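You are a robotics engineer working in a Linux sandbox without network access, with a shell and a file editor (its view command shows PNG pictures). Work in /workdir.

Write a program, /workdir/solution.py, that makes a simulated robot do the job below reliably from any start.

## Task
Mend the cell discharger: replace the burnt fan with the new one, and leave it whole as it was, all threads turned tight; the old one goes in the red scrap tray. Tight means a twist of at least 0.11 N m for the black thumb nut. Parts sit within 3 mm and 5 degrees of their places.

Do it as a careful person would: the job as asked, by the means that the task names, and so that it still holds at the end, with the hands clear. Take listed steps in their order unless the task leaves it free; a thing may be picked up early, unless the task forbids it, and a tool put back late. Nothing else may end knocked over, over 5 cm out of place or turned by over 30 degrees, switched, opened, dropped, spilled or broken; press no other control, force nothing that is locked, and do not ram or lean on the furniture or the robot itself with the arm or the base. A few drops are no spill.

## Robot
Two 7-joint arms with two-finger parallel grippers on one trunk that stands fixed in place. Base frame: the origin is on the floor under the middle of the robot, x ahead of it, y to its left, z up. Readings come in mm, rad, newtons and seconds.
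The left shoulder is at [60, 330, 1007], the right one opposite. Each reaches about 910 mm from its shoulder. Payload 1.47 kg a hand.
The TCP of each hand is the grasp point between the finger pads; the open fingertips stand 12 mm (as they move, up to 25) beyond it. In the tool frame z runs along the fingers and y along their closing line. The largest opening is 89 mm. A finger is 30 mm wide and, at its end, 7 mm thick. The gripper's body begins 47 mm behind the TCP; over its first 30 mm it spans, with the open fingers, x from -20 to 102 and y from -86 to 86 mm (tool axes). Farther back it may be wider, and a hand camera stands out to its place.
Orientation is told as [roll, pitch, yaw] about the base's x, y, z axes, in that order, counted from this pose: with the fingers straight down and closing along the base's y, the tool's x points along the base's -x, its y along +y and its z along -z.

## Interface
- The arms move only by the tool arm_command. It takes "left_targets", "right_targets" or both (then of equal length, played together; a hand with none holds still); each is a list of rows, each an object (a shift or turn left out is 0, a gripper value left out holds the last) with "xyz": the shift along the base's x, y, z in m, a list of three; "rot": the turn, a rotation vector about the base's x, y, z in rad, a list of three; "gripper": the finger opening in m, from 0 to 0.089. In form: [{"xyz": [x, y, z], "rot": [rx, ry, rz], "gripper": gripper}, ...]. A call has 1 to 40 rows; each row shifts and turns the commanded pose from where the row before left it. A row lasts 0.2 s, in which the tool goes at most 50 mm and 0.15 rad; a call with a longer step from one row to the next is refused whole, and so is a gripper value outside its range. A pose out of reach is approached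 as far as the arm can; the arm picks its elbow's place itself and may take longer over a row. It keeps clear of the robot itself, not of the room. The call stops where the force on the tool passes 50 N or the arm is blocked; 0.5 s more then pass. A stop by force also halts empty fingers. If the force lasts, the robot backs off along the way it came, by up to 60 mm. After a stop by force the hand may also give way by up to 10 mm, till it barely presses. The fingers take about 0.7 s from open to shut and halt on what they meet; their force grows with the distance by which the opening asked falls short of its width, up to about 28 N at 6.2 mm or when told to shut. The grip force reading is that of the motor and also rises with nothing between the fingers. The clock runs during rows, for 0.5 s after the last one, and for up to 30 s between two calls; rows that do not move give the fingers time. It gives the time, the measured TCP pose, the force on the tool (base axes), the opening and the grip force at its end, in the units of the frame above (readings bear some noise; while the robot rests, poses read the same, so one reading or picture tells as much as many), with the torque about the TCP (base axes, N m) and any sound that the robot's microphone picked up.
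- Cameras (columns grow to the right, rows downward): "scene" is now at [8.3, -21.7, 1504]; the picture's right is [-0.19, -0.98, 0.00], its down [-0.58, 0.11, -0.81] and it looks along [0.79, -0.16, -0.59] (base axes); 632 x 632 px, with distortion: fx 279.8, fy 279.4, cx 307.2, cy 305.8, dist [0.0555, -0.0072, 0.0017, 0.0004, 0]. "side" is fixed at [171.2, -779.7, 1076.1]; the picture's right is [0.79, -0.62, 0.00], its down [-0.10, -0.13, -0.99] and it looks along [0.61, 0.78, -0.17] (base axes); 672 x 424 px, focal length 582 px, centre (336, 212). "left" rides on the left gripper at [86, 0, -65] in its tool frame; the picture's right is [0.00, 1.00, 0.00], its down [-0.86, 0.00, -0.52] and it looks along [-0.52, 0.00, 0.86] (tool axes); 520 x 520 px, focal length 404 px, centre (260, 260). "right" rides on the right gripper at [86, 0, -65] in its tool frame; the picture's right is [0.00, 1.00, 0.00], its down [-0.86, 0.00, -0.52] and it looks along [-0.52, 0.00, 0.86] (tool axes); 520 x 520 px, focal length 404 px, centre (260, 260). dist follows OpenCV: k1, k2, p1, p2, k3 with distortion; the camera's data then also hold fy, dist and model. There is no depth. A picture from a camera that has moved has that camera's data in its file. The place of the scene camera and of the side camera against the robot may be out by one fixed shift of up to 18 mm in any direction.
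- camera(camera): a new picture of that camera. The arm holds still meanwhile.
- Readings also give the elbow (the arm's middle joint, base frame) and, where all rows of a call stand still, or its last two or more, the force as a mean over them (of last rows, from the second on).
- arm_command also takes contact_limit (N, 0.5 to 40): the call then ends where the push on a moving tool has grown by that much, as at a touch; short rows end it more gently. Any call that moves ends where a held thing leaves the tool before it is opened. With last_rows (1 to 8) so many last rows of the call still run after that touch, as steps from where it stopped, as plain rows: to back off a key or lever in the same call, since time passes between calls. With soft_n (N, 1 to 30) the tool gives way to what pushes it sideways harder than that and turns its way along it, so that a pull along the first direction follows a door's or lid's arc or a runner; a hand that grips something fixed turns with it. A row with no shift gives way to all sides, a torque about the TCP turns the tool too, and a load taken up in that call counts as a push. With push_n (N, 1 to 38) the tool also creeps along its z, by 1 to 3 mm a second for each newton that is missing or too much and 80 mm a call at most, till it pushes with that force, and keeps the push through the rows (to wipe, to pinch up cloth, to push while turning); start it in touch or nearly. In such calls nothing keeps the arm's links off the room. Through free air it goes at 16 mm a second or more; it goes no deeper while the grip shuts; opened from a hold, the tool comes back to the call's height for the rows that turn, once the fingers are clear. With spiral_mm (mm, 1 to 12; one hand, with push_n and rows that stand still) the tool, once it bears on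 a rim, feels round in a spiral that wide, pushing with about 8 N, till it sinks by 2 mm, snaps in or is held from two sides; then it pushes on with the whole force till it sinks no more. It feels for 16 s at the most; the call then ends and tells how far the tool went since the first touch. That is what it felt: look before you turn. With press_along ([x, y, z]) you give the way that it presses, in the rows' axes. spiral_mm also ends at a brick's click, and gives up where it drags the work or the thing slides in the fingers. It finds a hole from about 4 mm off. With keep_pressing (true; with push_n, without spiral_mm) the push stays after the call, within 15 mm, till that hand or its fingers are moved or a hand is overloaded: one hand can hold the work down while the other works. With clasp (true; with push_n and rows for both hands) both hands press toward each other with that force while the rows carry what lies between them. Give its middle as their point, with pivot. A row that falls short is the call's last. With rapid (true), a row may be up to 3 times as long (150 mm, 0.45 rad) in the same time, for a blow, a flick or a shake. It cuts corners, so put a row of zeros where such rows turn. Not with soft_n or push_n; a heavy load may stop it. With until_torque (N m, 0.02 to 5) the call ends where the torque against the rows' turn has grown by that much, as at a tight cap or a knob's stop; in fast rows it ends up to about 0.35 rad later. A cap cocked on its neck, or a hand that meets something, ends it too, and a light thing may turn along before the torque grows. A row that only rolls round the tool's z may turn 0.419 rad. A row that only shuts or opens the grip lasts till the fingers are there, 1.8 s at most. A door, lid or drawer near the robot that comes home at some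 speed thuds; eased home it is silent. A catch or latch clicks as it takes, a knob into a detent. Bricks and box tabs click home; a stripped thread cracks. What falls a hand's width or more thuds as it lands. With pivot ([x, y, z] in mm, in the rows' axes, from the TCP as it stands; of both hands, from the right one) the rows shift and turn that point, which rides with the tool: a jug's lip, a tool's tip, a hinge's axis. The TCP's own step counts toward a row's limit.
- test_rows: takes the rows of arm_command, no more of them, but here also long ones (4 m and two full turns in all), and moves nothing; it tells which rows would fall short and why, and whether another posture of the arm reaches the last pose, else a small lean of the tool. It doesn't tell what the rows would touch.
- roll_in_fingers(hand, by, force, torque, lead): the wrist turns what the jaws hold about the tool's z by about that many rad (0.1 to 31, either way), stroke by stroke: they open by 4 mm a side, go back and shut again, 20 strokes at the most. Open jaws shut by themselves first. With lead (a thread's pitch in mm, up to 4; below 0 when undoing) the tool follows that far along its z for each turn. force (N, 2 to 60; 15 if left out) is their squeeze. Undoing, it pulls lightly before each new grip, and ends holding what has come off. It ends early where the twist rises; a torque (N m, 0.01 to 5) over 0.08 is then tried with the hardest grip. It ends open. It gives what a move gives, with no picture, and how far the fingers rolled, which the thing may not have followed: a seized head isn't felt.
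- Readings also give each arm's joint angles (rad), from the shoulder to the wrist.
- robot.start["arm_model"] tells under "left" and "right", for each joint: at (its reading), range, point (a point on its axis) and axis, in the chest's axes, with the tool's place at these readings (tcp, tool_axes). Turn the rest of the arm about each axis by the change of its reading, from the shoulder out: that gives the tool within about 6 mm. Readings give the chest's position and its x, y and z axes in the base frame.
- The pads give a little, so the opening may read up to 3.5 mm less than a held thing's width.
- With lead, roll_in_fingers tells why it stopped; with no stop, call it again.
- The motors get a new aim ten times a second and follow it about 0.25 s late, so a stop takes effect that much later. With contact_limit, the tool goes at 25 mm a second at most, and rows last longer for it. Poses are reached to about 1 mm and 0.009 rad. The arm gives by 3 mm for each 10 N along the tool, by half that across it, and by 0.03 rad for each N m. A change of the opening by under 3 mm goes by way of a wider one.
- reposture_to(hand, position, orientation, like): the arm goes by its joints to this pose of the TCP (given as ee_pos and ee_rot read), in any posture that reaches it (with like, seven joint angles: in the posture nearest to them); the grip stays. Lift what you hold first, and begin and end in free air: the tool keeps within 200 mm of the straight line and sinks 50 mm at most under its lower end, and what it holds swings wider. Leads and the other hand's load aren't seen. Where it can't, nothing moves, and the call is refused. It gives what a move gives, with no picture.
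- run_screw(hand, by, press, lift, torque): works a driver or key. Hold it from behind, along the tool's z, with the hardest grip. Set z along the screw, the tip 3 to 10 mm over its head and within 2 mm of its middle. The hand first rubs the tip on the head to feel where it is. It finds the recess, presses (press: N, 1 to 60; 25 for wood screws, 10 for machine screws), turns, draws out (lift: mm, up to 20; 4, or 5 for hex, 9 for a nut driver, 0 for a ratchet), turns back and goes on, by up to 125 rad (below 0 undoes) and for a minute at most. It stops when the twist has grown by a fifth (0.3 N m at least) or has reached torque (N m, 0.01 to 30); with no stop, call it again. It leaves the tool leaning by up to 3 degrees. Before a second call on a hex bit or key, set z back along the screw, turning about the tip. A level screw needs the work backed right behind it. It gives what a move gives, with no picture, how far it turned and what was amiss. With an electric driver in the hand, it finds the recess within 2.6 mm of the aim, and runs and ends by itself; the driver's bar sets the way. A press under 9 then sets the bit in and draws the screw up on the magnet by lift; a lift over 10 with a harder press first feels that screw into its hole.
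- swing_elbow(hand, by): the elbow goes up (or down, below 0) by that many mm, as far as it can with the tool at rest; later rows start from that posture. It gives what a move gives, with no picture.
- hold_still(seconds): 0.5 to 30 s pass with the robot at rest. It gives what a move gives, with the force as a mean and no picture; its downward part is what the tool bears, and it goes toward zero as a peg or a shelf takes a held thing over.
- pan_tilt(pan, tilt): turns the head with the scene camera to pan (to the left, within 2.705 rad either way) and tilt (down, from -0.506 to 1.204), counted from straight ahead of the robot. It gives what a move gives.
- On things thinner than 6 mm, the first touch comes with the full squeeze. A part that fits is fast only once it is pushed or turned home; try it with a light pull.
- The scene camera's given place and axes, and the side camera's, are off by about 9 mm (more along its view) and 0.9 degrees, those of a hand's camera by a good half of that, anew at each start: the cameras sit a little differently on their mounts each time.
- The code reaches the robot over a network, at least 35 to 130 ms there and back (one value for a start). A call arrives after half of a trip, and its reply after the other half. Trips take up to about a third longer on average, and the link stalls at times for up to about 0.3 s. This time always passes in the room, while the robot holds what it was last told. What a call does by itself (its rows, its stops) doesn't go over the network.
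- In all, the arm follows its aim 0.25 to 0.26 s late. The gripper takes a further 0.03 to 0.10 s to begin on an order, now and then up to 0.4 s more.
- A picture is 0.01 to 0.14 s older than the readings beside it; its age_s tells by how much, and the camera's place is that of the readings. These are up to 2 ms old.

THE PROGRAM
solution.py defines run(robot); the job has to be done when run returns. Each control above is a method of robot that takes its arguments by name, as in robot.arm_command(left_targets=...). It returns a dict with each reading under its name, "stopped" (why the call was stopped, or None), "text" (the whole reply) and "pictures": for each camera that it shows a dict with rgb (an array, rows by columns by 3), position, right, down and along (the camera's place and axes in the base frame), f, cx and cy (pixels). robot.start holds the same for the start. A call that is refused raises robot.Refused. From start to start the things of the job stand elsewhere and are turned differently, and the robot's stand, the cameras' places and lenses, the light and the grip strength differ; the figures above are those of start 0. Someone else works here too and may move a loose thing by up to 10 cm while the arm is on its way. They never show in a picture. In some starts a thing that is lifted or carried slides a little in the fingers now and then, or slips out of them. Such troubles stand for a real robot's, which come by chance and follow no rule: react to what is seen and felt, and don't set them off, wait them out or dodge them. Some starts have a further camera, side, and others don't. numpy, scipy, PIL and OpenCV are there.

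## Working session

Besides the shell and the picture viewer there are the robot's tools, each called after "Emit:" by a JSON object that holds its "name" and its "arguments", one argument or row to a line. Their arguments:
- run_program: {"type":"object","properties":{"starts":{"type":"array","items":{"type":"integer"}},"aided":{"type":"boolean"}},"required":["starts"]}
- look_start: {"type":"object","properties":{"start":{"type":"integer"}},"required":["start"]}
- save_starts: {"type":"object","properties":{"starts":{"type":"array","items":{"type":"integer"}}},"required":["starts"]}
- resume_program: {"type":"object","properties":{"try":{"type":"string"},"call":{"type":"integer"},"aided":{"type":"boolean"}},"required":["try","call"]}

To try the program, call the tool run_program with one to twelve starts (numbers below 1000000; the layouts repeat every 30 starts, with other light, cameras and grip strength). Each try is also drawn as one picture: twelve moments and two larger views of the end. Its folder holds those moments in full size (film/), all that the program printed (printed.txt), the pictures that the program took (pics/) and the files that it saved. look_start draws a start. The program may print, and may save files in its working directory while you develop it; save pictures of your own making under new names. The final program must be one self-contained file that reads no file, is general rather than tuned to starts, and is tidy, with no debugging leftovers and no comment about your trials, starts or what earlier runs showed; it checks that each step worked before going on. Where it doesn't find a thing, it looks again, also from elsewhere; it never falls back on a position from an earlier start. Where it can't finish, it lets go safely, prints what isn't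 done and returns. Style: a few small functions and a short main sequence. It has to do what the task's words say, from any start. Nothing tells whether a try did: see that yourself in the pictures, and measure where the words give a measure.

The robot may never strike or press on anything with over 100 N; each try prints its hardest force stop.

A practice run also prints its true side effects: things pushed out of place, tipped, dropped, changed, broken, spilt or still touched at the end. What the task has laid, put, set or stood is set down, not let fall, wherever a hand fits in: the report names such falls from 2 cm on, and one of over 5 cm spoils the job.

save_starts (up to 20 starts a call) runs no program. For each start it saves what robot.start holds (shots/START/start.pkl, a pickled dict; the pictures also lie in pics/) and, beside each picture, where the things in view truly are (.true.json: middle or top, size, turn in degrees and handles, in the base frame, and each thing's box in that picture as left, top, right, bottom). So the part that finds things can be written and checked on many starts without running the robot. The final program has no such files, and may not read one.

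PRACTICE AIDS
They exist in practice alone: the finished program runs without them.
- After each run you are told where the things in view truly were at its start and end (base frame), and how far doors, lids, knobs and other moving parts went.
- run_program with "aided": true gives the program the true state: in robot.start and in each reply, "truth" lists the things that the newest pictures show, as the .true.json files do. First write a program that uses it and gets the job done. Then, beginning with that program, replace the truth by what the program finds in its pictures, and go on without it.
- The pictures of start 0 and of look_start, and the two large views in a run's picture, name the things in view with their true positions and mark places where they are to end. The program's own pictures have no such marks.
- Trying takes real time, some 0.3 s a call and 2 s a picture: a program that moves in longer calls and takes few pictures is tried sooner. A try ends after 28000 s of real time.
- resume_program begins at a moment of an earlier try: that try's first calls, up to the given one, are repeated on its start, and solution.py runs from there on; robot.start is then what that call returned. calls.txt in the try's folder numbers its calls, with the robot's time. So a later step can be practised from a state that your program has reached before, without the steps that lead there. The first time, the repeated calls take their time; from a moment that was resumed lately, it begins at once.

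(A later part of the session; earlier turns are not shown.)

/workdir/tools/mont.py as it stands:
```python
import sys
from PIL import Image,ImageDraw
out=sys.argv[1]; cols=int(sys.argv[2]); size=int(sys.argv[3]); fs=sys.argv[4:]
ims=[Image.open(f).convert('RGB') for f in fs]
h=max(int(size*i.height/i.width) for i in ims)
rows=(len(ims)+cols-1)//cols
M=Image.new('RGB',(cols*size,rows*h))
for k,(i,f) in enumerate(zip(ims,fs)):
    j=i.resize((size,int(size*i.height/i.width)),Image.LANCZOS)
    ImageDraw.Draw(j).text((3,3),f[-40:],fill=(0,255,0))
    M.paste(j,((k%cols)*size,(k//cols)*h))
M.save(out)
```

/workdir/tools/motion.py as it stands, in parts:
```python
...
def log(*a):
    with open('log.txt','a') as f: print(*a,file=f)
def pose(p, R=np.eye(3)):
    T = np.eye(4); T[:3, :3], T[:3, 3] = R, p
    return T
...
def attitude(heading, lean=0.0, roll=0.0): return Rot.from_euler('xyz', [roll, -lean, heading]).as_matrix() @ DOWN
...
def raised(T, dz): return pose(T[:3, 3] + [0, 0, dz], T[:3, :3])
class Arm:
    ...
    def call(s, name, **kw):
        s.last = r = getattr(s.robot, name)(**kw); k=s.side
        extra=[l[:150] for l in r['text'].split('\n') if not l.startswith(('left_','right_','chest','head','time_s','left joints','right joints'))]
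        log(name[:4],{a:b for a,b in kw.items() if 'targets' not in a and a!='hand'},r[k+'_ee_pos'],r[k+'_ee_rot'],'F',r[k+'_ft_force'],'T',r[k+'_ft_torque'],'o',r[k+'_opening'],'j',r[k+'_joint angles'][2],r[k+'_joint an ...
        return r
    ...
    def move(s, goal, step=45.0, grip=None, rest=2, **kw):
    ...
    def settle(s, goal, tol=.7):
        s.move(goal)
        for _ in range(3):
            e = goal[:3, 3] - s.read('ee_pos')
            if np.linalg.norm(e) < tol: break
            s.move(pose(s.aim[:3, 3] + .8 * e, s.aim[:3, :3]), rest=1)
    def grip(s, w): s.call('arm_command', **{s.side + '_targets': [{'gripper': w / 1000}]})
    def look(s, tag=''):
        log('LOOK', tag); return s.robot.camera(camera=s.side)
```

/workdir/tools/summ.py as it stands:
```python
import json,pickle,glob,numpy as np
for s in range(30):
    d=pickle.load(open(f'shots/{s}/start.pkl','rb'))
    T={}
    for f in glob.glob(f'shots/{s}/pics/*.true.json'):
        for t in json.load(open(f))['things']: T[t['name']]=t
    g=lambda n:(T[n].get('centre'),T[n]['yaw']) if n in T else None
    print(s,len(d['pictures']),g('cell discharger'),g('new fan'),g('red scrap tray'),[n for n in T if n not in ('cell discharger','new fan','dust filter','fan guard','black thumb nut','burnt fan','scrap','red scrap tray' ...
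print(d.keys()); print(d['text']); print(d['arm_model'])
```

View /workdir/v/a.png

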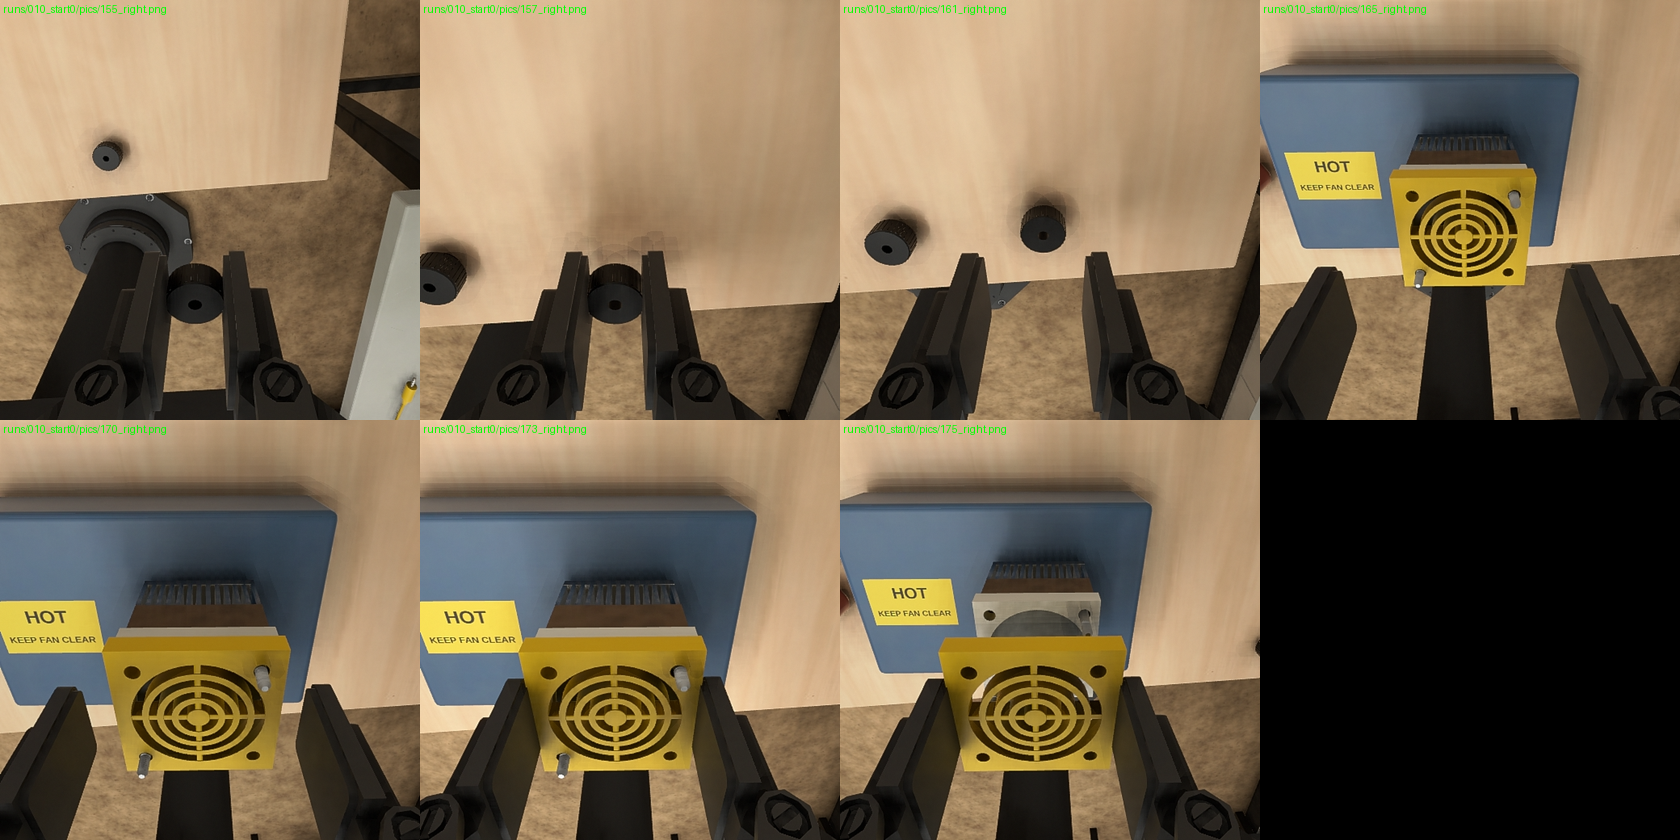

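View /workdir/v/b.png

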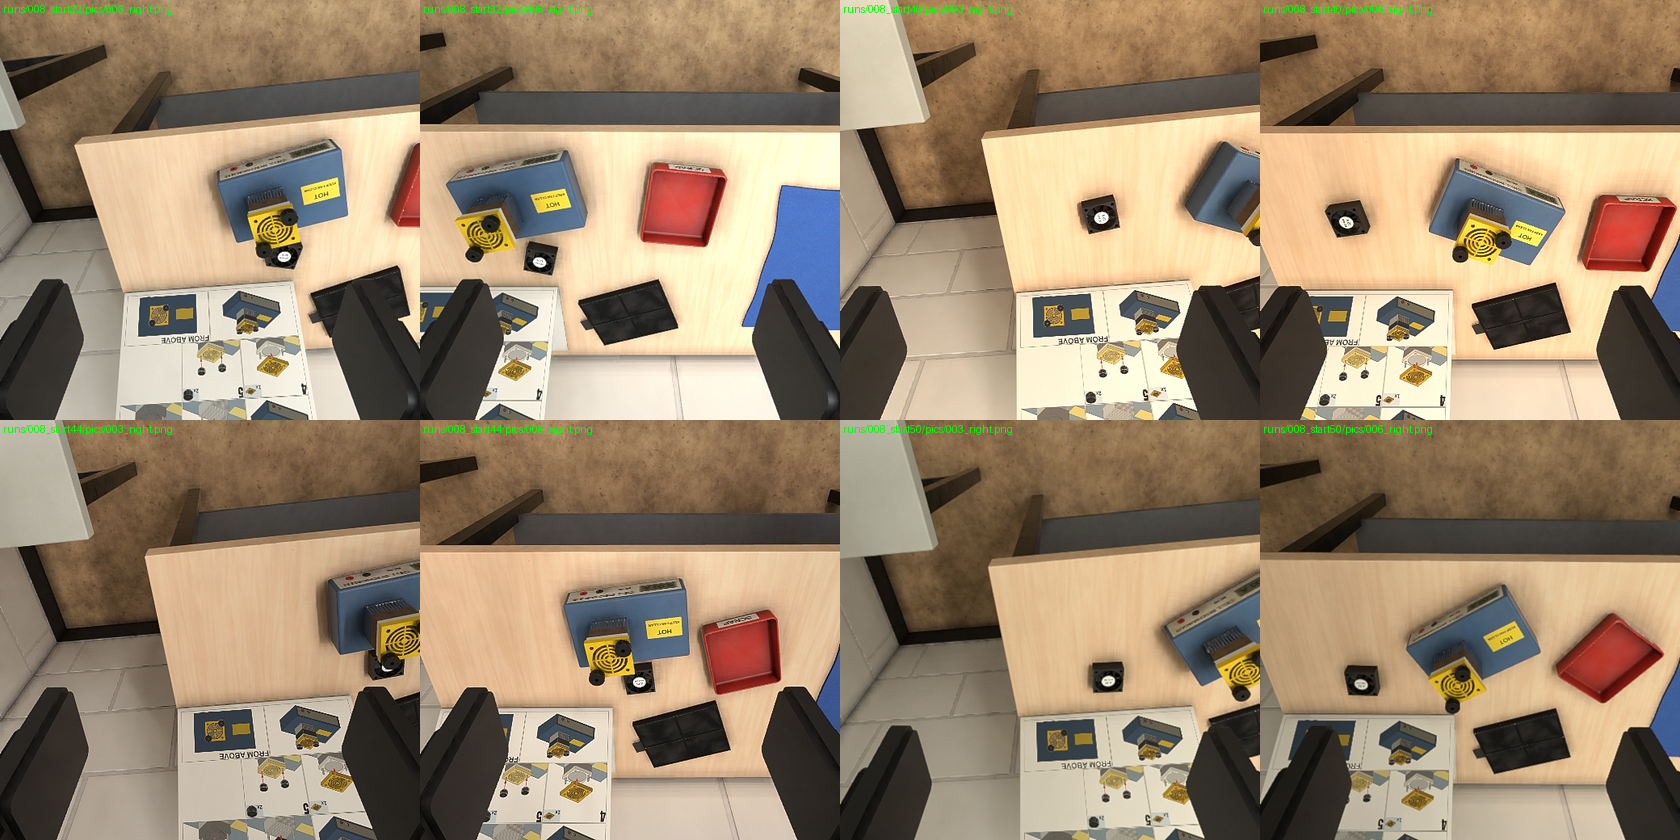

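```bash
cd /workdir && ls runs/004_start0/pics | grep png | tr '\n' ' '; ls runs/003_start0/pics | grep png | tr '\n' ' '; python tools/mont.py v/a.png 6 280 runs/004_start0/pics/*_right.png runs/004_start0/pics/*_scene.png
```

```text
000_left.png 000_right.png 000_scene.png 000_side.png 003_right.png 006_right.png 008_right.png 010_right.png 013_right.png 015_right.png 017_right.png 020_right.png 022_right.png 024_right.png 028_right.png 030_right.png 033_right.png 035_right.png 037_right.png 039_right.png 000_left.png 000_right.png 000_scene.png 000_side.png 003_right.png 
```

View /workdir/v/a.png

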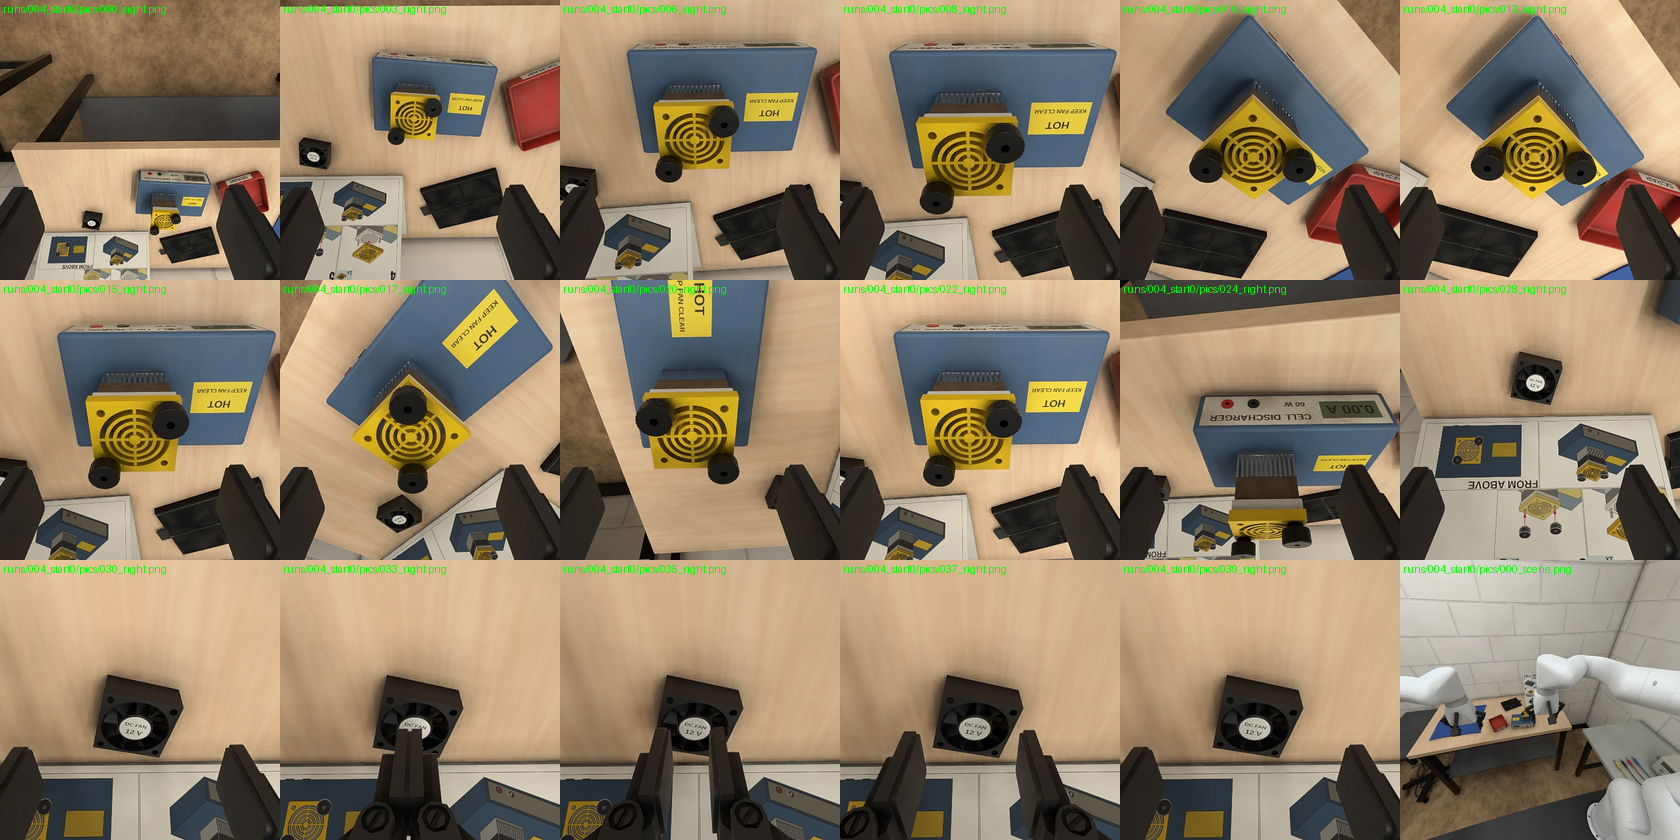

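View /workdir/v/board.png

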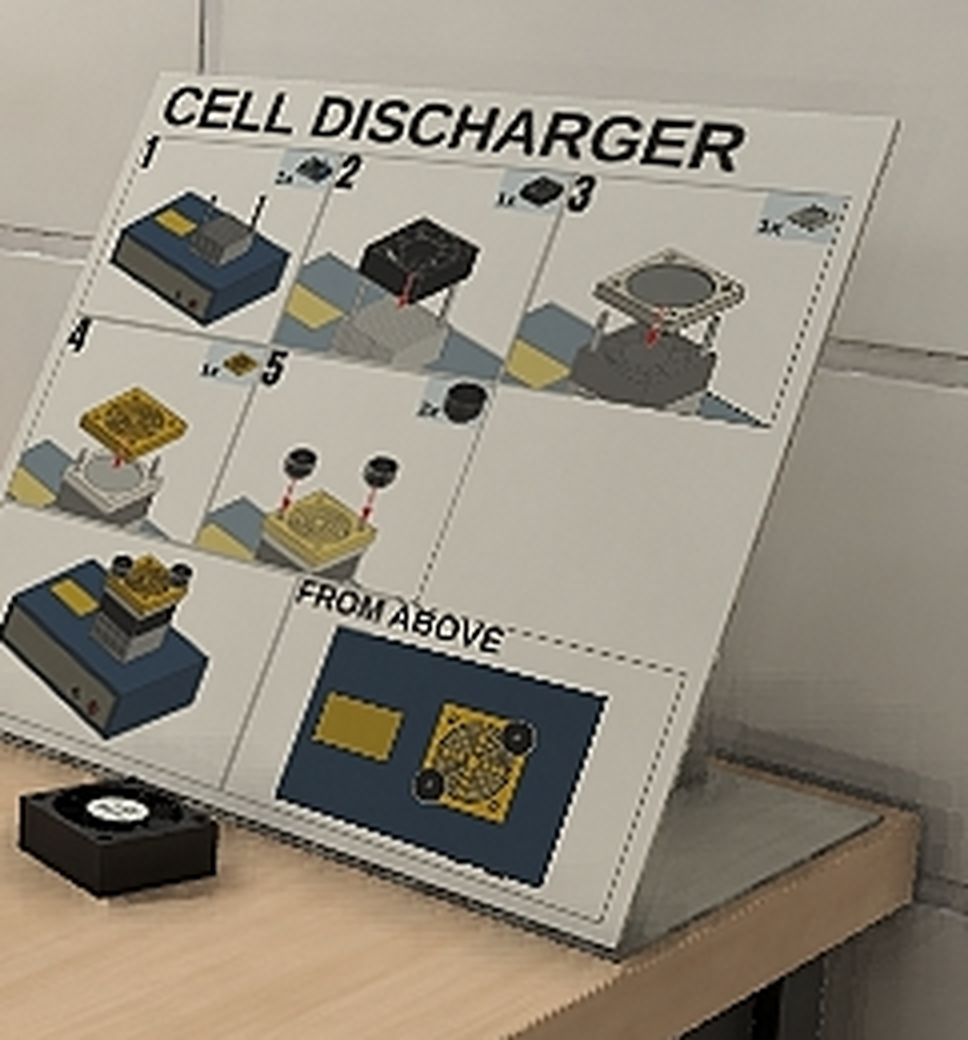

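```bash
cd /workdir && cp tools/motion.py solution.py && cat >> solution.py <<'EOF'

def run(robot):
    H=Arm(robot)
    Y=attitude(-.083)
    P=lambda x,y,z,R=Y: pose([x,y,z],R)
    H.move(P(600,-330,915)); H.move(P(600,-330,785))
    H.move(P(600,-330,760),step=2,contact_limit=3,rest=0); H.grip(34); H.move(raised(H.aim,40)); H.move(raised(H.aim,130),grip=75)
    H.call('reposture_to',hand='right',position=[620,-230,950],orientation=[0,0,np.pi],like=[.18,.34,0,1.64,0,1.15,.18]); H.aim=P(620,-230,950,attitude(0))
    g=np.array([675.7,-82.2])
    for name,top,w,spot in (('guard',848,56,(690,-250)),('filter',840,53,(690,-350))):
        H.move(P(*g,900),grip=w+16); H.look(name)
        H.settle(P(*g,top-7.5+22)); H.look(); H.grip(0); H.look()
        H.move(raised(H.aim,32),step=2); H.look()
        try:
            H.move(P(*spot,H.aim[2,3]),step=20); H.look(); H.move(P(*spot,775),step=20); H.look()
            H.move(P(*spot,750),step=2,contact_limit=3,rest=0); H.grip(w+14); H.move(raised(H.aim,30)); H.look()
        except RuntimeError as e: log('ERR',e)
        H.move(P(*spot,900),grip=70); H.look()
    H.move(P(*g,900),grip=70); H.look('old fan')
    R=attitude(-.083,.5)
    H.move(P(*g,900,R),grip=70); H.look('old fan')
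    H.settle(pose(np.array([*g,812+2+7.2])-R[:,2]*23,R)); H.look(); H.grip(0); H.look()
    H.move(raised(H.aim,56),step=2); H.look()
    R=attitude(.55,.5)
    try:
        H.move(P(685,120,H.aim[2,3],R),step=20); H.look()
        H.move(P(685,120,800,R),step=20); H.look()
        H.move(P(685,120,760,R),step=2,contact_limit=3,rest=0); H.grip(62); H.look(); H.move(raised(H.aim,130)); H.look()
    except RuntimeError as e: log('ERR',e)
    for y in (1.5,-1.65,-.083):
        H.move(P(*g,905,attitude(y))); H.look('bare')
    H.move(P(*g,905,attitude(-.083,.5))); H.look('bare')
    H.move(P(770,-269,900,attitude(-.26,.5))); H.look(); H.move(P(780,-269,810,attitude(-.26,.5))); H.look()
EOF
python tools/summ.py 2>/dev/null | head -40
```

```text
0 4 ([678.0, -58.0, 798.0], -95.0) ([793.0, -269.0, 750.0], 75.0) ([703.0, 132.0, 754.0], -68.0) []
1 4 ([703.0, -94.0, 798.0], -94.0) ([730.0, -284.0, 750.0], -132.0) None []
2 4 ([654.0, -237.0, 798.0], -78.0) ([781.0, -230.0, 750.0], -105.0) ([673.0, 1.0, 754.0], -96.0) ['yellow banana plug', 'black banana plug']
3 4 ([691.0, -112.0, 798.0], -94.0) ([575.0, -117.0, 750.0], 26.0) ([685.0, 101.0, 754.0], -84.0) []
4 4 ([698.0, -203.0, 798.0], -92.0) ([565.0, -313.0, 750.0], 62.0) ([645.0, 14.0, 754.0], -86.0) []
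5 4 ([703.0, -254.0, 798.0], -76.0) ([730.0, -414.0, 750.0], 20.0) ([707.0, -32.0, 754.0], -65.0) []
6 4 ([641.0, -77.0, 798.0], -106.0) ([685.0, -265.0, 750.0], -19.0) ([687.0, 119.0, 754.0], -98.0) []
7 4 ([684.0, -139.0, 798.0], -86.0) ([656.0, -365.0, 750.0], -168.0) None []
8 4 ([694.0, -87.0, 798.0], -106.0) ([566.0, -83.0, 750.0], 122.0) None []
9 4 ([666.0, -114.0, 798.0], -104.0) ([751.0, -258.0, 750.0], -178.0) ([636.0, 125.0, 754.0], -94.0) []
10 4 ([676.0, -41.0, 798.0], -113.0) ([694.0, -268.0, 750.0], -171.0) ([722.0, 169.0, 754.0], -93.0) []
11 4 ([656.0, -98.0, 798.0], -91.0) ([611.0, -266.0, 750.0], 140.0) ([636.0, 127.0, 754.0], -85.0) []
12 4 ([712.0, -94.0, 798.0], -104.0) ([694.0, -298.0, 750.0], -95.0) ([758.0, 85.0, 754.0], -95.0) []
13 4 ([621.0, -113.0, 798.0], -68.0) ([631.0, -306.0, 750.0], 174.0) ([654.0, 99.0, 754.0], -97.0) []
14 4 ([662.0, -81.0, 798.0], -82.0) ([778.0, -64.0, 750.0], 98.0) ([725.0, 101.0, 754.0], -74.0) ['yellow banana plug']
15 4 ([708.0, -147.0, 798.0], -100.0) ([677.0, -352.0, 750.0], 129.0) ([687.0, 30.0, 754.0], -82.0) []
16 4 ([673.0, -104.0, 798.0], -96.0) ([711.0, -247.0, 750.0], -178.0) ([686.0, 91.0, 754.0], -97.0) []
17 4 ([633.0, -17.0, 798.0], -95.0) ([671.0, -176.0, 750.0], 109.0) ([659.0, 175.0, 754.0], -82.0) []
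18 4 ([664.0, -239.0, 798.0], -101.0) ([641.0, -430.0, 750.0], 151.0) ([628.0, -34.0, 754.0], -96.0) ['microfibre cloth']
19 4 ([648.0, -128.0, 798.0], -85.0) ([684.0, -365.0, 750.0], 69.0) ([670.0, 35.0, 754.0], -93.0) []
20 4 ([681.0, -77.0, 798.0], -59.0) ([768.0, -264.0, 750.0], 88.0) ([719.0, 139.0, 754.0], -125.0) []
21 4 ([682.0, -91.0, 798.0], -108.0) ([718.0, -275.0, 750.0], 13.0) ([677.0, 112.0, 754.0], -110.0) []
22 4 ([673.0, -114.0, 798.0], -56.0) ([677.0, -319.0, 750.0], 126.0) ([689.0, 114.0, 754.0], -94.0) []
23 4 ([681.0, -144.0, 798.0], -66.0) ([689.0, -335.0, 750.0], -129.0) ([672.0, 63.0, 754.0], -112.0) []
24 4 ([722.0, -121.0, 798.0], -95.0) ([764.0, -264.0, 750.0], 43.0) None []
25 4 ([660.0, -145.0, 798.0], -101.0) ([663.0, -366.0, 750.0], -118.0) ([676.0, 91.0, 754.0], -102.0) []
26 4 ([689.0, -107.0, 798.0], -68.0) ([564.0, -203.0, 750.0], 3.0) ([605.0, 94.0, 754.0], -103.0) []
27 4 ([686.0, -109.0, 798.0], -72.0) ([551.0, -173.0, 750.0], -60.0) None []
28 4 ([739.0, -208.0, 798.0], -100.0) ([688.0, -384.0, 750.0], -56.0) None []
29 4 ([712.0, -178.0, 798.0], -92.0) ([718.0, -466.0, 750.0], 21.0) None []
dict_keys(['stopped', 'text', 'time_s', 'left_ee_pos', 'left_ee_rot', 'left_ft_force', 'left_ft_torque', 'left_opening', 'left_finger_force', 'left_joint angles', 'left_elbow', 'right_ee_pos', 'right_ee_rot', 'right_ft_force', 'right_ft_torque', 'right_opening', 'right_finger_force', 'right_joint angles', 'right_elbow', 'chest position', 'chest axes', 'head pan, tilt', 'pictures', 'arm_model'])
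time_s: 0.0
left_ee_pos: [389.5, 41.4, 1054.0]
left_ee_rot: [0.0, 0.0, 0.0]
left_ft_force: [0.3, 0.0, -0.1]
left_ft_torque: [0.02, -0.01, -0.01]
left_opening: 88.8
left_finger_force: 0.2
left_joint angles: [0.579, -0.143, 0.129, 1.946, 0.019, 1.337, -2.438]
left_elbow: [63.0, 321.1, 1302.4]
```

Emit:
{"name": "resume_program", "arguments": {
  "try": "009_start0",
  "call": 122
}}

```text
start 0: the program ran to its end; ended at 587 s after 81 calls; force stops 0; side effects: none; picture: runs/011_start0/film.png
truly, at the start (base frame, mm): cell discharger middle [678.0, -58.0, 798.0], turned -95.0 degrees; new fan middle [793.0, -269.0, 750.0], turned 75.0 degrees; dust filter middle [676.0, -83.0, 836.0], turned -95.0 degrees; fan guard middle [676.0, -83.0, 844.0], turned -95.0 degrees; black thumb nut middle [658.0, -61.0, 855.0], turned -95.0 degrees; black thumb nut middle [694.0, -104.0, 855.0], turned -95.0 degrees; burnt fan middle [676.0, -83.0, 822.0], turned -95.0 degrees; scrap top [703.0, 132.0, 744.0], turned -68.0 degrees; red scrap tray middle [703.0, 132.0, 754.0], turned -68.0 degrees
truly, at the end (base frame, mm): cell discharger middle [678.0, -58.0, 798.0], turned -95.0 degrees; new fan middle [793.0, -269.0, 750.0], turned 75.0 degrees; dust filter middle [688.0, -349.0, 744.0], turned -95.0 degrees; fan guard middle [691.0, -250.0, 744.0], turned -95.0 degrees; black thumb nut middle [599.0, -260.0, 747.0], turned -51.0 degrees; black thumb nut middle [601.0, -331.0, 747.0], turned 83.0 degrees; burnt fan middle [695.0, 126.0, 754.0], turned -58.0 degrees; scrap top [703.0, 132.0, 744.0], turned -68.0 degrees; discharger leaflet middle [949.0, -267.0, 873.0], turned -90.0 degrees; new carbon filter middle [931.0, 14.0, 745.0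], turned 20.0 degrees; red scrap tray middle [703.0, 132.0, 754.0], turned -68.0 degrees
```

```bash
cd /workdir && cut -c1-230 runs/011_start0/log.txt | sed -n '8,200p'; python tools/mont.py v/a.png 6 330 $(ls runs/011_start0/pics/*_right.png | head -18);  python tools/mont.py v/b.png 5 400 $(ls runs/011_start0/pics/*_right.png | tail -n +17); ls runs/011_start0/pics/*png | tr '\n' ' ' | sed 's/runs.011_start0.pics.//g'
```

```text
arm_ {} [674.7, -80.3, 897.2] [0.002, 0.002, 3.06] F [0.0, 0.0, 1.0] T [-0.02, 0.0, -0.02] o 71.5 j 0.037 0.482 t 492.3 []
LOOK guard
arm_ {} [671.6, -80.8, 859.2] [0.002, 0.002, 3.06] F [-0.2, 0.0, -0.2] T [0.04, 0.02, -0.01] o 71.5 j 0.037 0.483 t 493.7 []
arm_ {} [676.6, -81.8, 862.8] [0.002, 0.002, 3.06] F [0.4, 0.0, 0.6] T [0.01, -0.01, -0.01] o 71.5 j 0.037 0.48 t 494.7 []
arm_ {} [676.4, -81.8, 862.7] [0.002, 0.002, 3.06] F [1.2, -0.1, 0.2] T [-0.02, 0.01, 0.04] o 71.5 j 0.037 0.48 t 495.7 []
arm_ {} [676.0, -82.8, 863.8] [0.002, 0.002, 3.06] F [-0.7, -0.4, 0.3] T [0.01, 0.0, -0.01] o 71.5 j 0.037 0.478 t 496.8 []
LOOK 
arm_ {} [676.0, -82.7, 863.7] [0.002, 0.0, 3.06] F [-1.2, 0.2, 0.3] T [-0.03, 0.03, 0.03] o 55.9 j 0.037 0.478 t 498.6 []
LOOK 
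arm_ {} [678.2, -83.8, 896.8] [0.002, 0.002, 3.06] F [0.5, 0.5, 0.3] T [-0.01, -0.02, 0.0] o 55.9 j 0.037 0.475 t 503.0 []
LOOK 
arm_ {} [689.3, -247.1, 897.2] [0.002, 0.002, 3.061] F [0.3, -0.3, -0.4] T [-0.06, 0.04, -0.02] o 55.9 j 0.0 0.213 t 505.9 []
LOOK 
arm_ {} [688.6, -249.4, 773.2] [0.002, 0.0, 3.061] F [-0.3, -0.2, 0.1] T [-0.03, -0.03, 0.02] o 55.9 j -0.002 0.209 t 508.5 []
LOOK 
arm_ {'contact_limit': 3} [691.3, -249.8, 763.6] [0.002, 0.0, 3.06] F [-0.8, -0.5, 0.4] T [0.01, -0.01, 0.01] o 55.9 j -0.002 0.209 t 510.9 ["stopped in row 8 (right hand): the force on the tool changed by as much as was asked; th
arm_ {} [690.0, -250.0, 763.9] [0.002, 0.0, 3.061] F [0.6, -0.5, 0.3] T [0.01, -0.02, -0.02] o 69.9 j -0.002 0.209 t 511.9 []
arm_ {} [689.6, -248.4, 796.5] [0.002, 0.0, 3.06] F [0.0, 0.4, -0.6] T [0.01, 0.0, -0.01] o 69.9 j -0.002 0.211 t 513.1 []
LOOK 
arm_ {} [687.6, -249.0, 900.2] [0.002, 0.0, 3.061] F [-0.1, 0.9, -0.8] T [0.0, 0.01, 0.01] o 69.9 j -0.002 0.211 t 514.9 []
LOOK 
arm_ {} [675.8, -81.1, 899.8] [0.0, -0.002, 3.059] F [-0.1, -0.6, 0.5] T [0.02, -0.01, 0.03] o 69.2 j 0.04 0.48 t 516.9 []
LOOK filter
arm_ {} [674.1, -81.0, 853.7] [-0.002, 0.0, 3.059] F [0.1, -0.3, -0.2] T [0.01, -0.02, 0.01] o 69.2 j 0.038 0.482 t 518.4 []
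arm_ {} [675.7, -82.4, 855.0] [-0.002, -0.002, 3.059] F [0.1, -0.8, 0.6] T [0.01, 0.0, 0.0] o 69.2 j 0.038 0.48 t 519.5 []
LOOK 
arm_ {} [675.8, -82.4, 855.2] [-0.002, 0.0, 3.059] F [1.2, 0.6, 0.0] T [-0.02, -0.04, 0.01] o 52.5 j 0.038 0.48 t 521.3 []
LOOK 
arm_ {} [675.8, -82.2, 887.2] [-0.002, 0.0, 3.059] F [0.7, -0.4, -0.8] T [-0.01, 0.04, -0.01] o 52.5 j 0.04 0.478 t 525.7 []
LOOK 
arm_ {} [689.1, -352.0, 887.4] [-0.002, 0.0, 3.058] F [0.0, -0.4, 0.2] T [-0.03, 0.01, -0.02] o 52.5 j -0.028 0.037 t 529.6 []
LOOK 
arm_ {} [688.7, -350.3, 776.0] [-0.002, 0.0, 3.06] F [0.1, 0.1, 0.1] T [0.02, 0.02, -0.02] o 52.5 j -0.024 0.037 t 532.0 []
LOOK 
arm_ {'contact_limit': 3} [688.0, -349.3, 763.1] [-0.002, -0.002, 3.06] F [0.5, 0.1, -0.5] T [-0.02, 0.01, -0.01] o 52.5 j -0.023 0.038 t 534.6 ["stopped in row 9 (right hand): the force on the tool changed by as much as was asked
arm_ {} [687.9, -349.3, 763.0] [-0.002, -0.002, 3.06] F [0.5, 1.1, -0.5] T [0.03, -0.01, 0.01] o 67.0 j -0.023 0.038 t 535.6 []
arm_ {} [685.9, -349.1, 791.5] [-0.002, 0.0, 3.06] F [0.3, 0.7, -0.2] T [0.02, -0.01, 0.02] o 67.0 j -0.024 0.038 t 536.8 []
LOOK 
arm_ {} [688.1, -350.0, 902.1] [-0.001, 0.0, 3.058] F [0.7, 0.1, 0.1] T [0.0, 0.0, -0.01] o 70.0 j -0.026 0.04 t 538.6 []
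LOOK 
arm_ {} [674.8, -84.5, 901.4] [0.0, 0.0, 3.056] F [0.0, -0.6, -0.8] T [0.02, -0.01, 0.01] o 70.0 j 0.044 0.48 t 541.0 []
LOOK old fan
arm_ {} [675.3, -83.6, 900.0] [-0.004, 0.499, 3.054] F [0.0, 0.3, 0.6] T [0.02, -0.01, -0.01] o 70.0 j -0.148 0.819 t 542.9 []
LOOK old fan
arm_ {} [664.9, -80.9, 842.8] [-0.004, 0.499, 3.054] F [-0.6, -0.3, -0.3] T [0.01, 0.02, -0.01] o 70.0 j -0.192 0.909 t 544.5 []
arm_ {} [664.6, -81.9, 840.7] [-0.004, 0.499, 3.054] F [0.7, 0.0, -0.8] T [-0.01, 0.06, 0.01] o 70.0 j -0.194 0.911 t 545.5 []
arm_ {} [665.6, -82.1, 841.6] [-0.004, 0.499, 3.054] F [-0.4, -0.1, 0.3] T [0.0, 0.0, -0.04] o 70.0 j -0.192 0.908 t 546.5 []
arm_ {} [664.5, -81.8, 841.5] [-0.004, 0.499, 3.054] F [-0.7, -0.4, -0.4] T [0.01, -0.01, 0.01] o 70.0 j -0.194 0.909 t 547.6 []
LOOK 
arm_ {} [664.0, -81.3, 841.6] [0.0, 0.497, 3.056] F [0.2, 0.2, 0.0] T [0.03, 0.03, 0.02] o 50.1 j -0.195 0.911 t 549.4 []
LOOK 
arm_ {} [663.6, -80.5, 897.2] [0.0, 0.497, 3.056] F [0.9, 0.0, -1.3] T [0.01, 0.02, 0.01] o 50.1 j -0.162 0.848 t 556.3 []
LOOK 
arm_ {} [684.4, 117.9, 898.1] [-0.003, 0.503, -2.595] F [0.0, -0.1, -1.1] T [0.04, 0.0, 0.03] o 50.1 j 0.18 0.239 t 559.6 []
LOOK 
arm_ {} [686.6, 119.2, 802.0] [-0.003, 0.503, -2.595] F [0.4, -0.6, 0.6] T [-0.02, 0.0, -0.01] o 50.1 j 0.134 0.274 t 561.8 []
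LOOK 
arm_ {'contact_limit': 3} [685.3, 119.9, 773.9] [-0.003, 0.503, -2.595] F [-0.9, -0.1, 0.4] T [0.0, -0.01, 0.0] o 50.1 j 0.119 0.286 t 565.9 ["stopped in row 17 (right hand): the force on the tool changed by as much as was asked; 
arm_ {} [685.0, 118.7, 773.8] [-0.003, 0.503, -2.595] F [0.8, 1.6, -0.1] T [0.02, 0.0, 0.0] o 62.0 j 0.119 0.286 t 567.0 []
LOOK 
arm_ {} [688.2, 118.1, 903.1] [-0.003, 0.503, -2.595] F [-0.6, -0.3, -0.3] T [-0.03, -0.02, 0.0] o 62.0 j 0.175 0.227 t 568.7 []
LOOK 
arm_ {} [675.6, -85.7, 906.4] [0.0, 0.0, -1.644] F [0.3, -0.4, 0.0] T [-0.01, -0.03, 0.01] o 62.0 j 0.382 -0.986 t 572.1 []
LOOK bare
arm_ {} [675.4, -83.0, 904.6] [0.002, -0.005, 1.494] F [-0.7, -0.1, 0.2] T [0.02, 0.0, 0.0] o 62.0 j -0.173 1.965 t 577.8 []
LOOK bare
arm_ {} [675.3, -83.9, 904.1] [0.002, -0.002, 3.054] F [0.0, 0.3, -0.3] T [0.0, 0.02, -0.04] o 62.0 j 0.093 0.501 t 581.4 []
LOOK bare
arm_ {} [675.2, -83.5, 903.1] [0.002, 0.499, 3.058] F [-0.4, -0.3, 0.8] T [-0.03, 0.0, 0.01] o 62.0 j -0.094 0.843 t 583.4 []
LOOK bare
arm_ {} [772.3, -267.6, 897.0] [0.0, 0.497, 2.882] F [0.5, 0.0, -0.8] T [0.0, 0.02, 0.0] o 62.0 j -0.096 0.585 t 585.5 []
LOOK 
arm_ {} [782.8, -266.8, 810.1] [0.0, 0.497, 2.882] F [0.6, 0.2, 0.8] T [0.01, -0.01, 0.03] o 62.0 j -0.101 0.654 t 587.3 []
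LOOK 
163_right.png 168_right.png 171_right.png 173_right.png 175_right.png 177_right.png 181_right.png 183_right.png 185_right.png 188_right.png 190_right.png 193_right.png 195_right.png 197_right.png 201_right.png 203_right.png 205_right.png 207_right.png 212_right.png 214_right.png 217_right.png 219_right.png 221_right.png 224_right.png 226_right.png 228_right.png 230_right.png 232_right.png 234_right.png 236_right.png 239_right.png 
```

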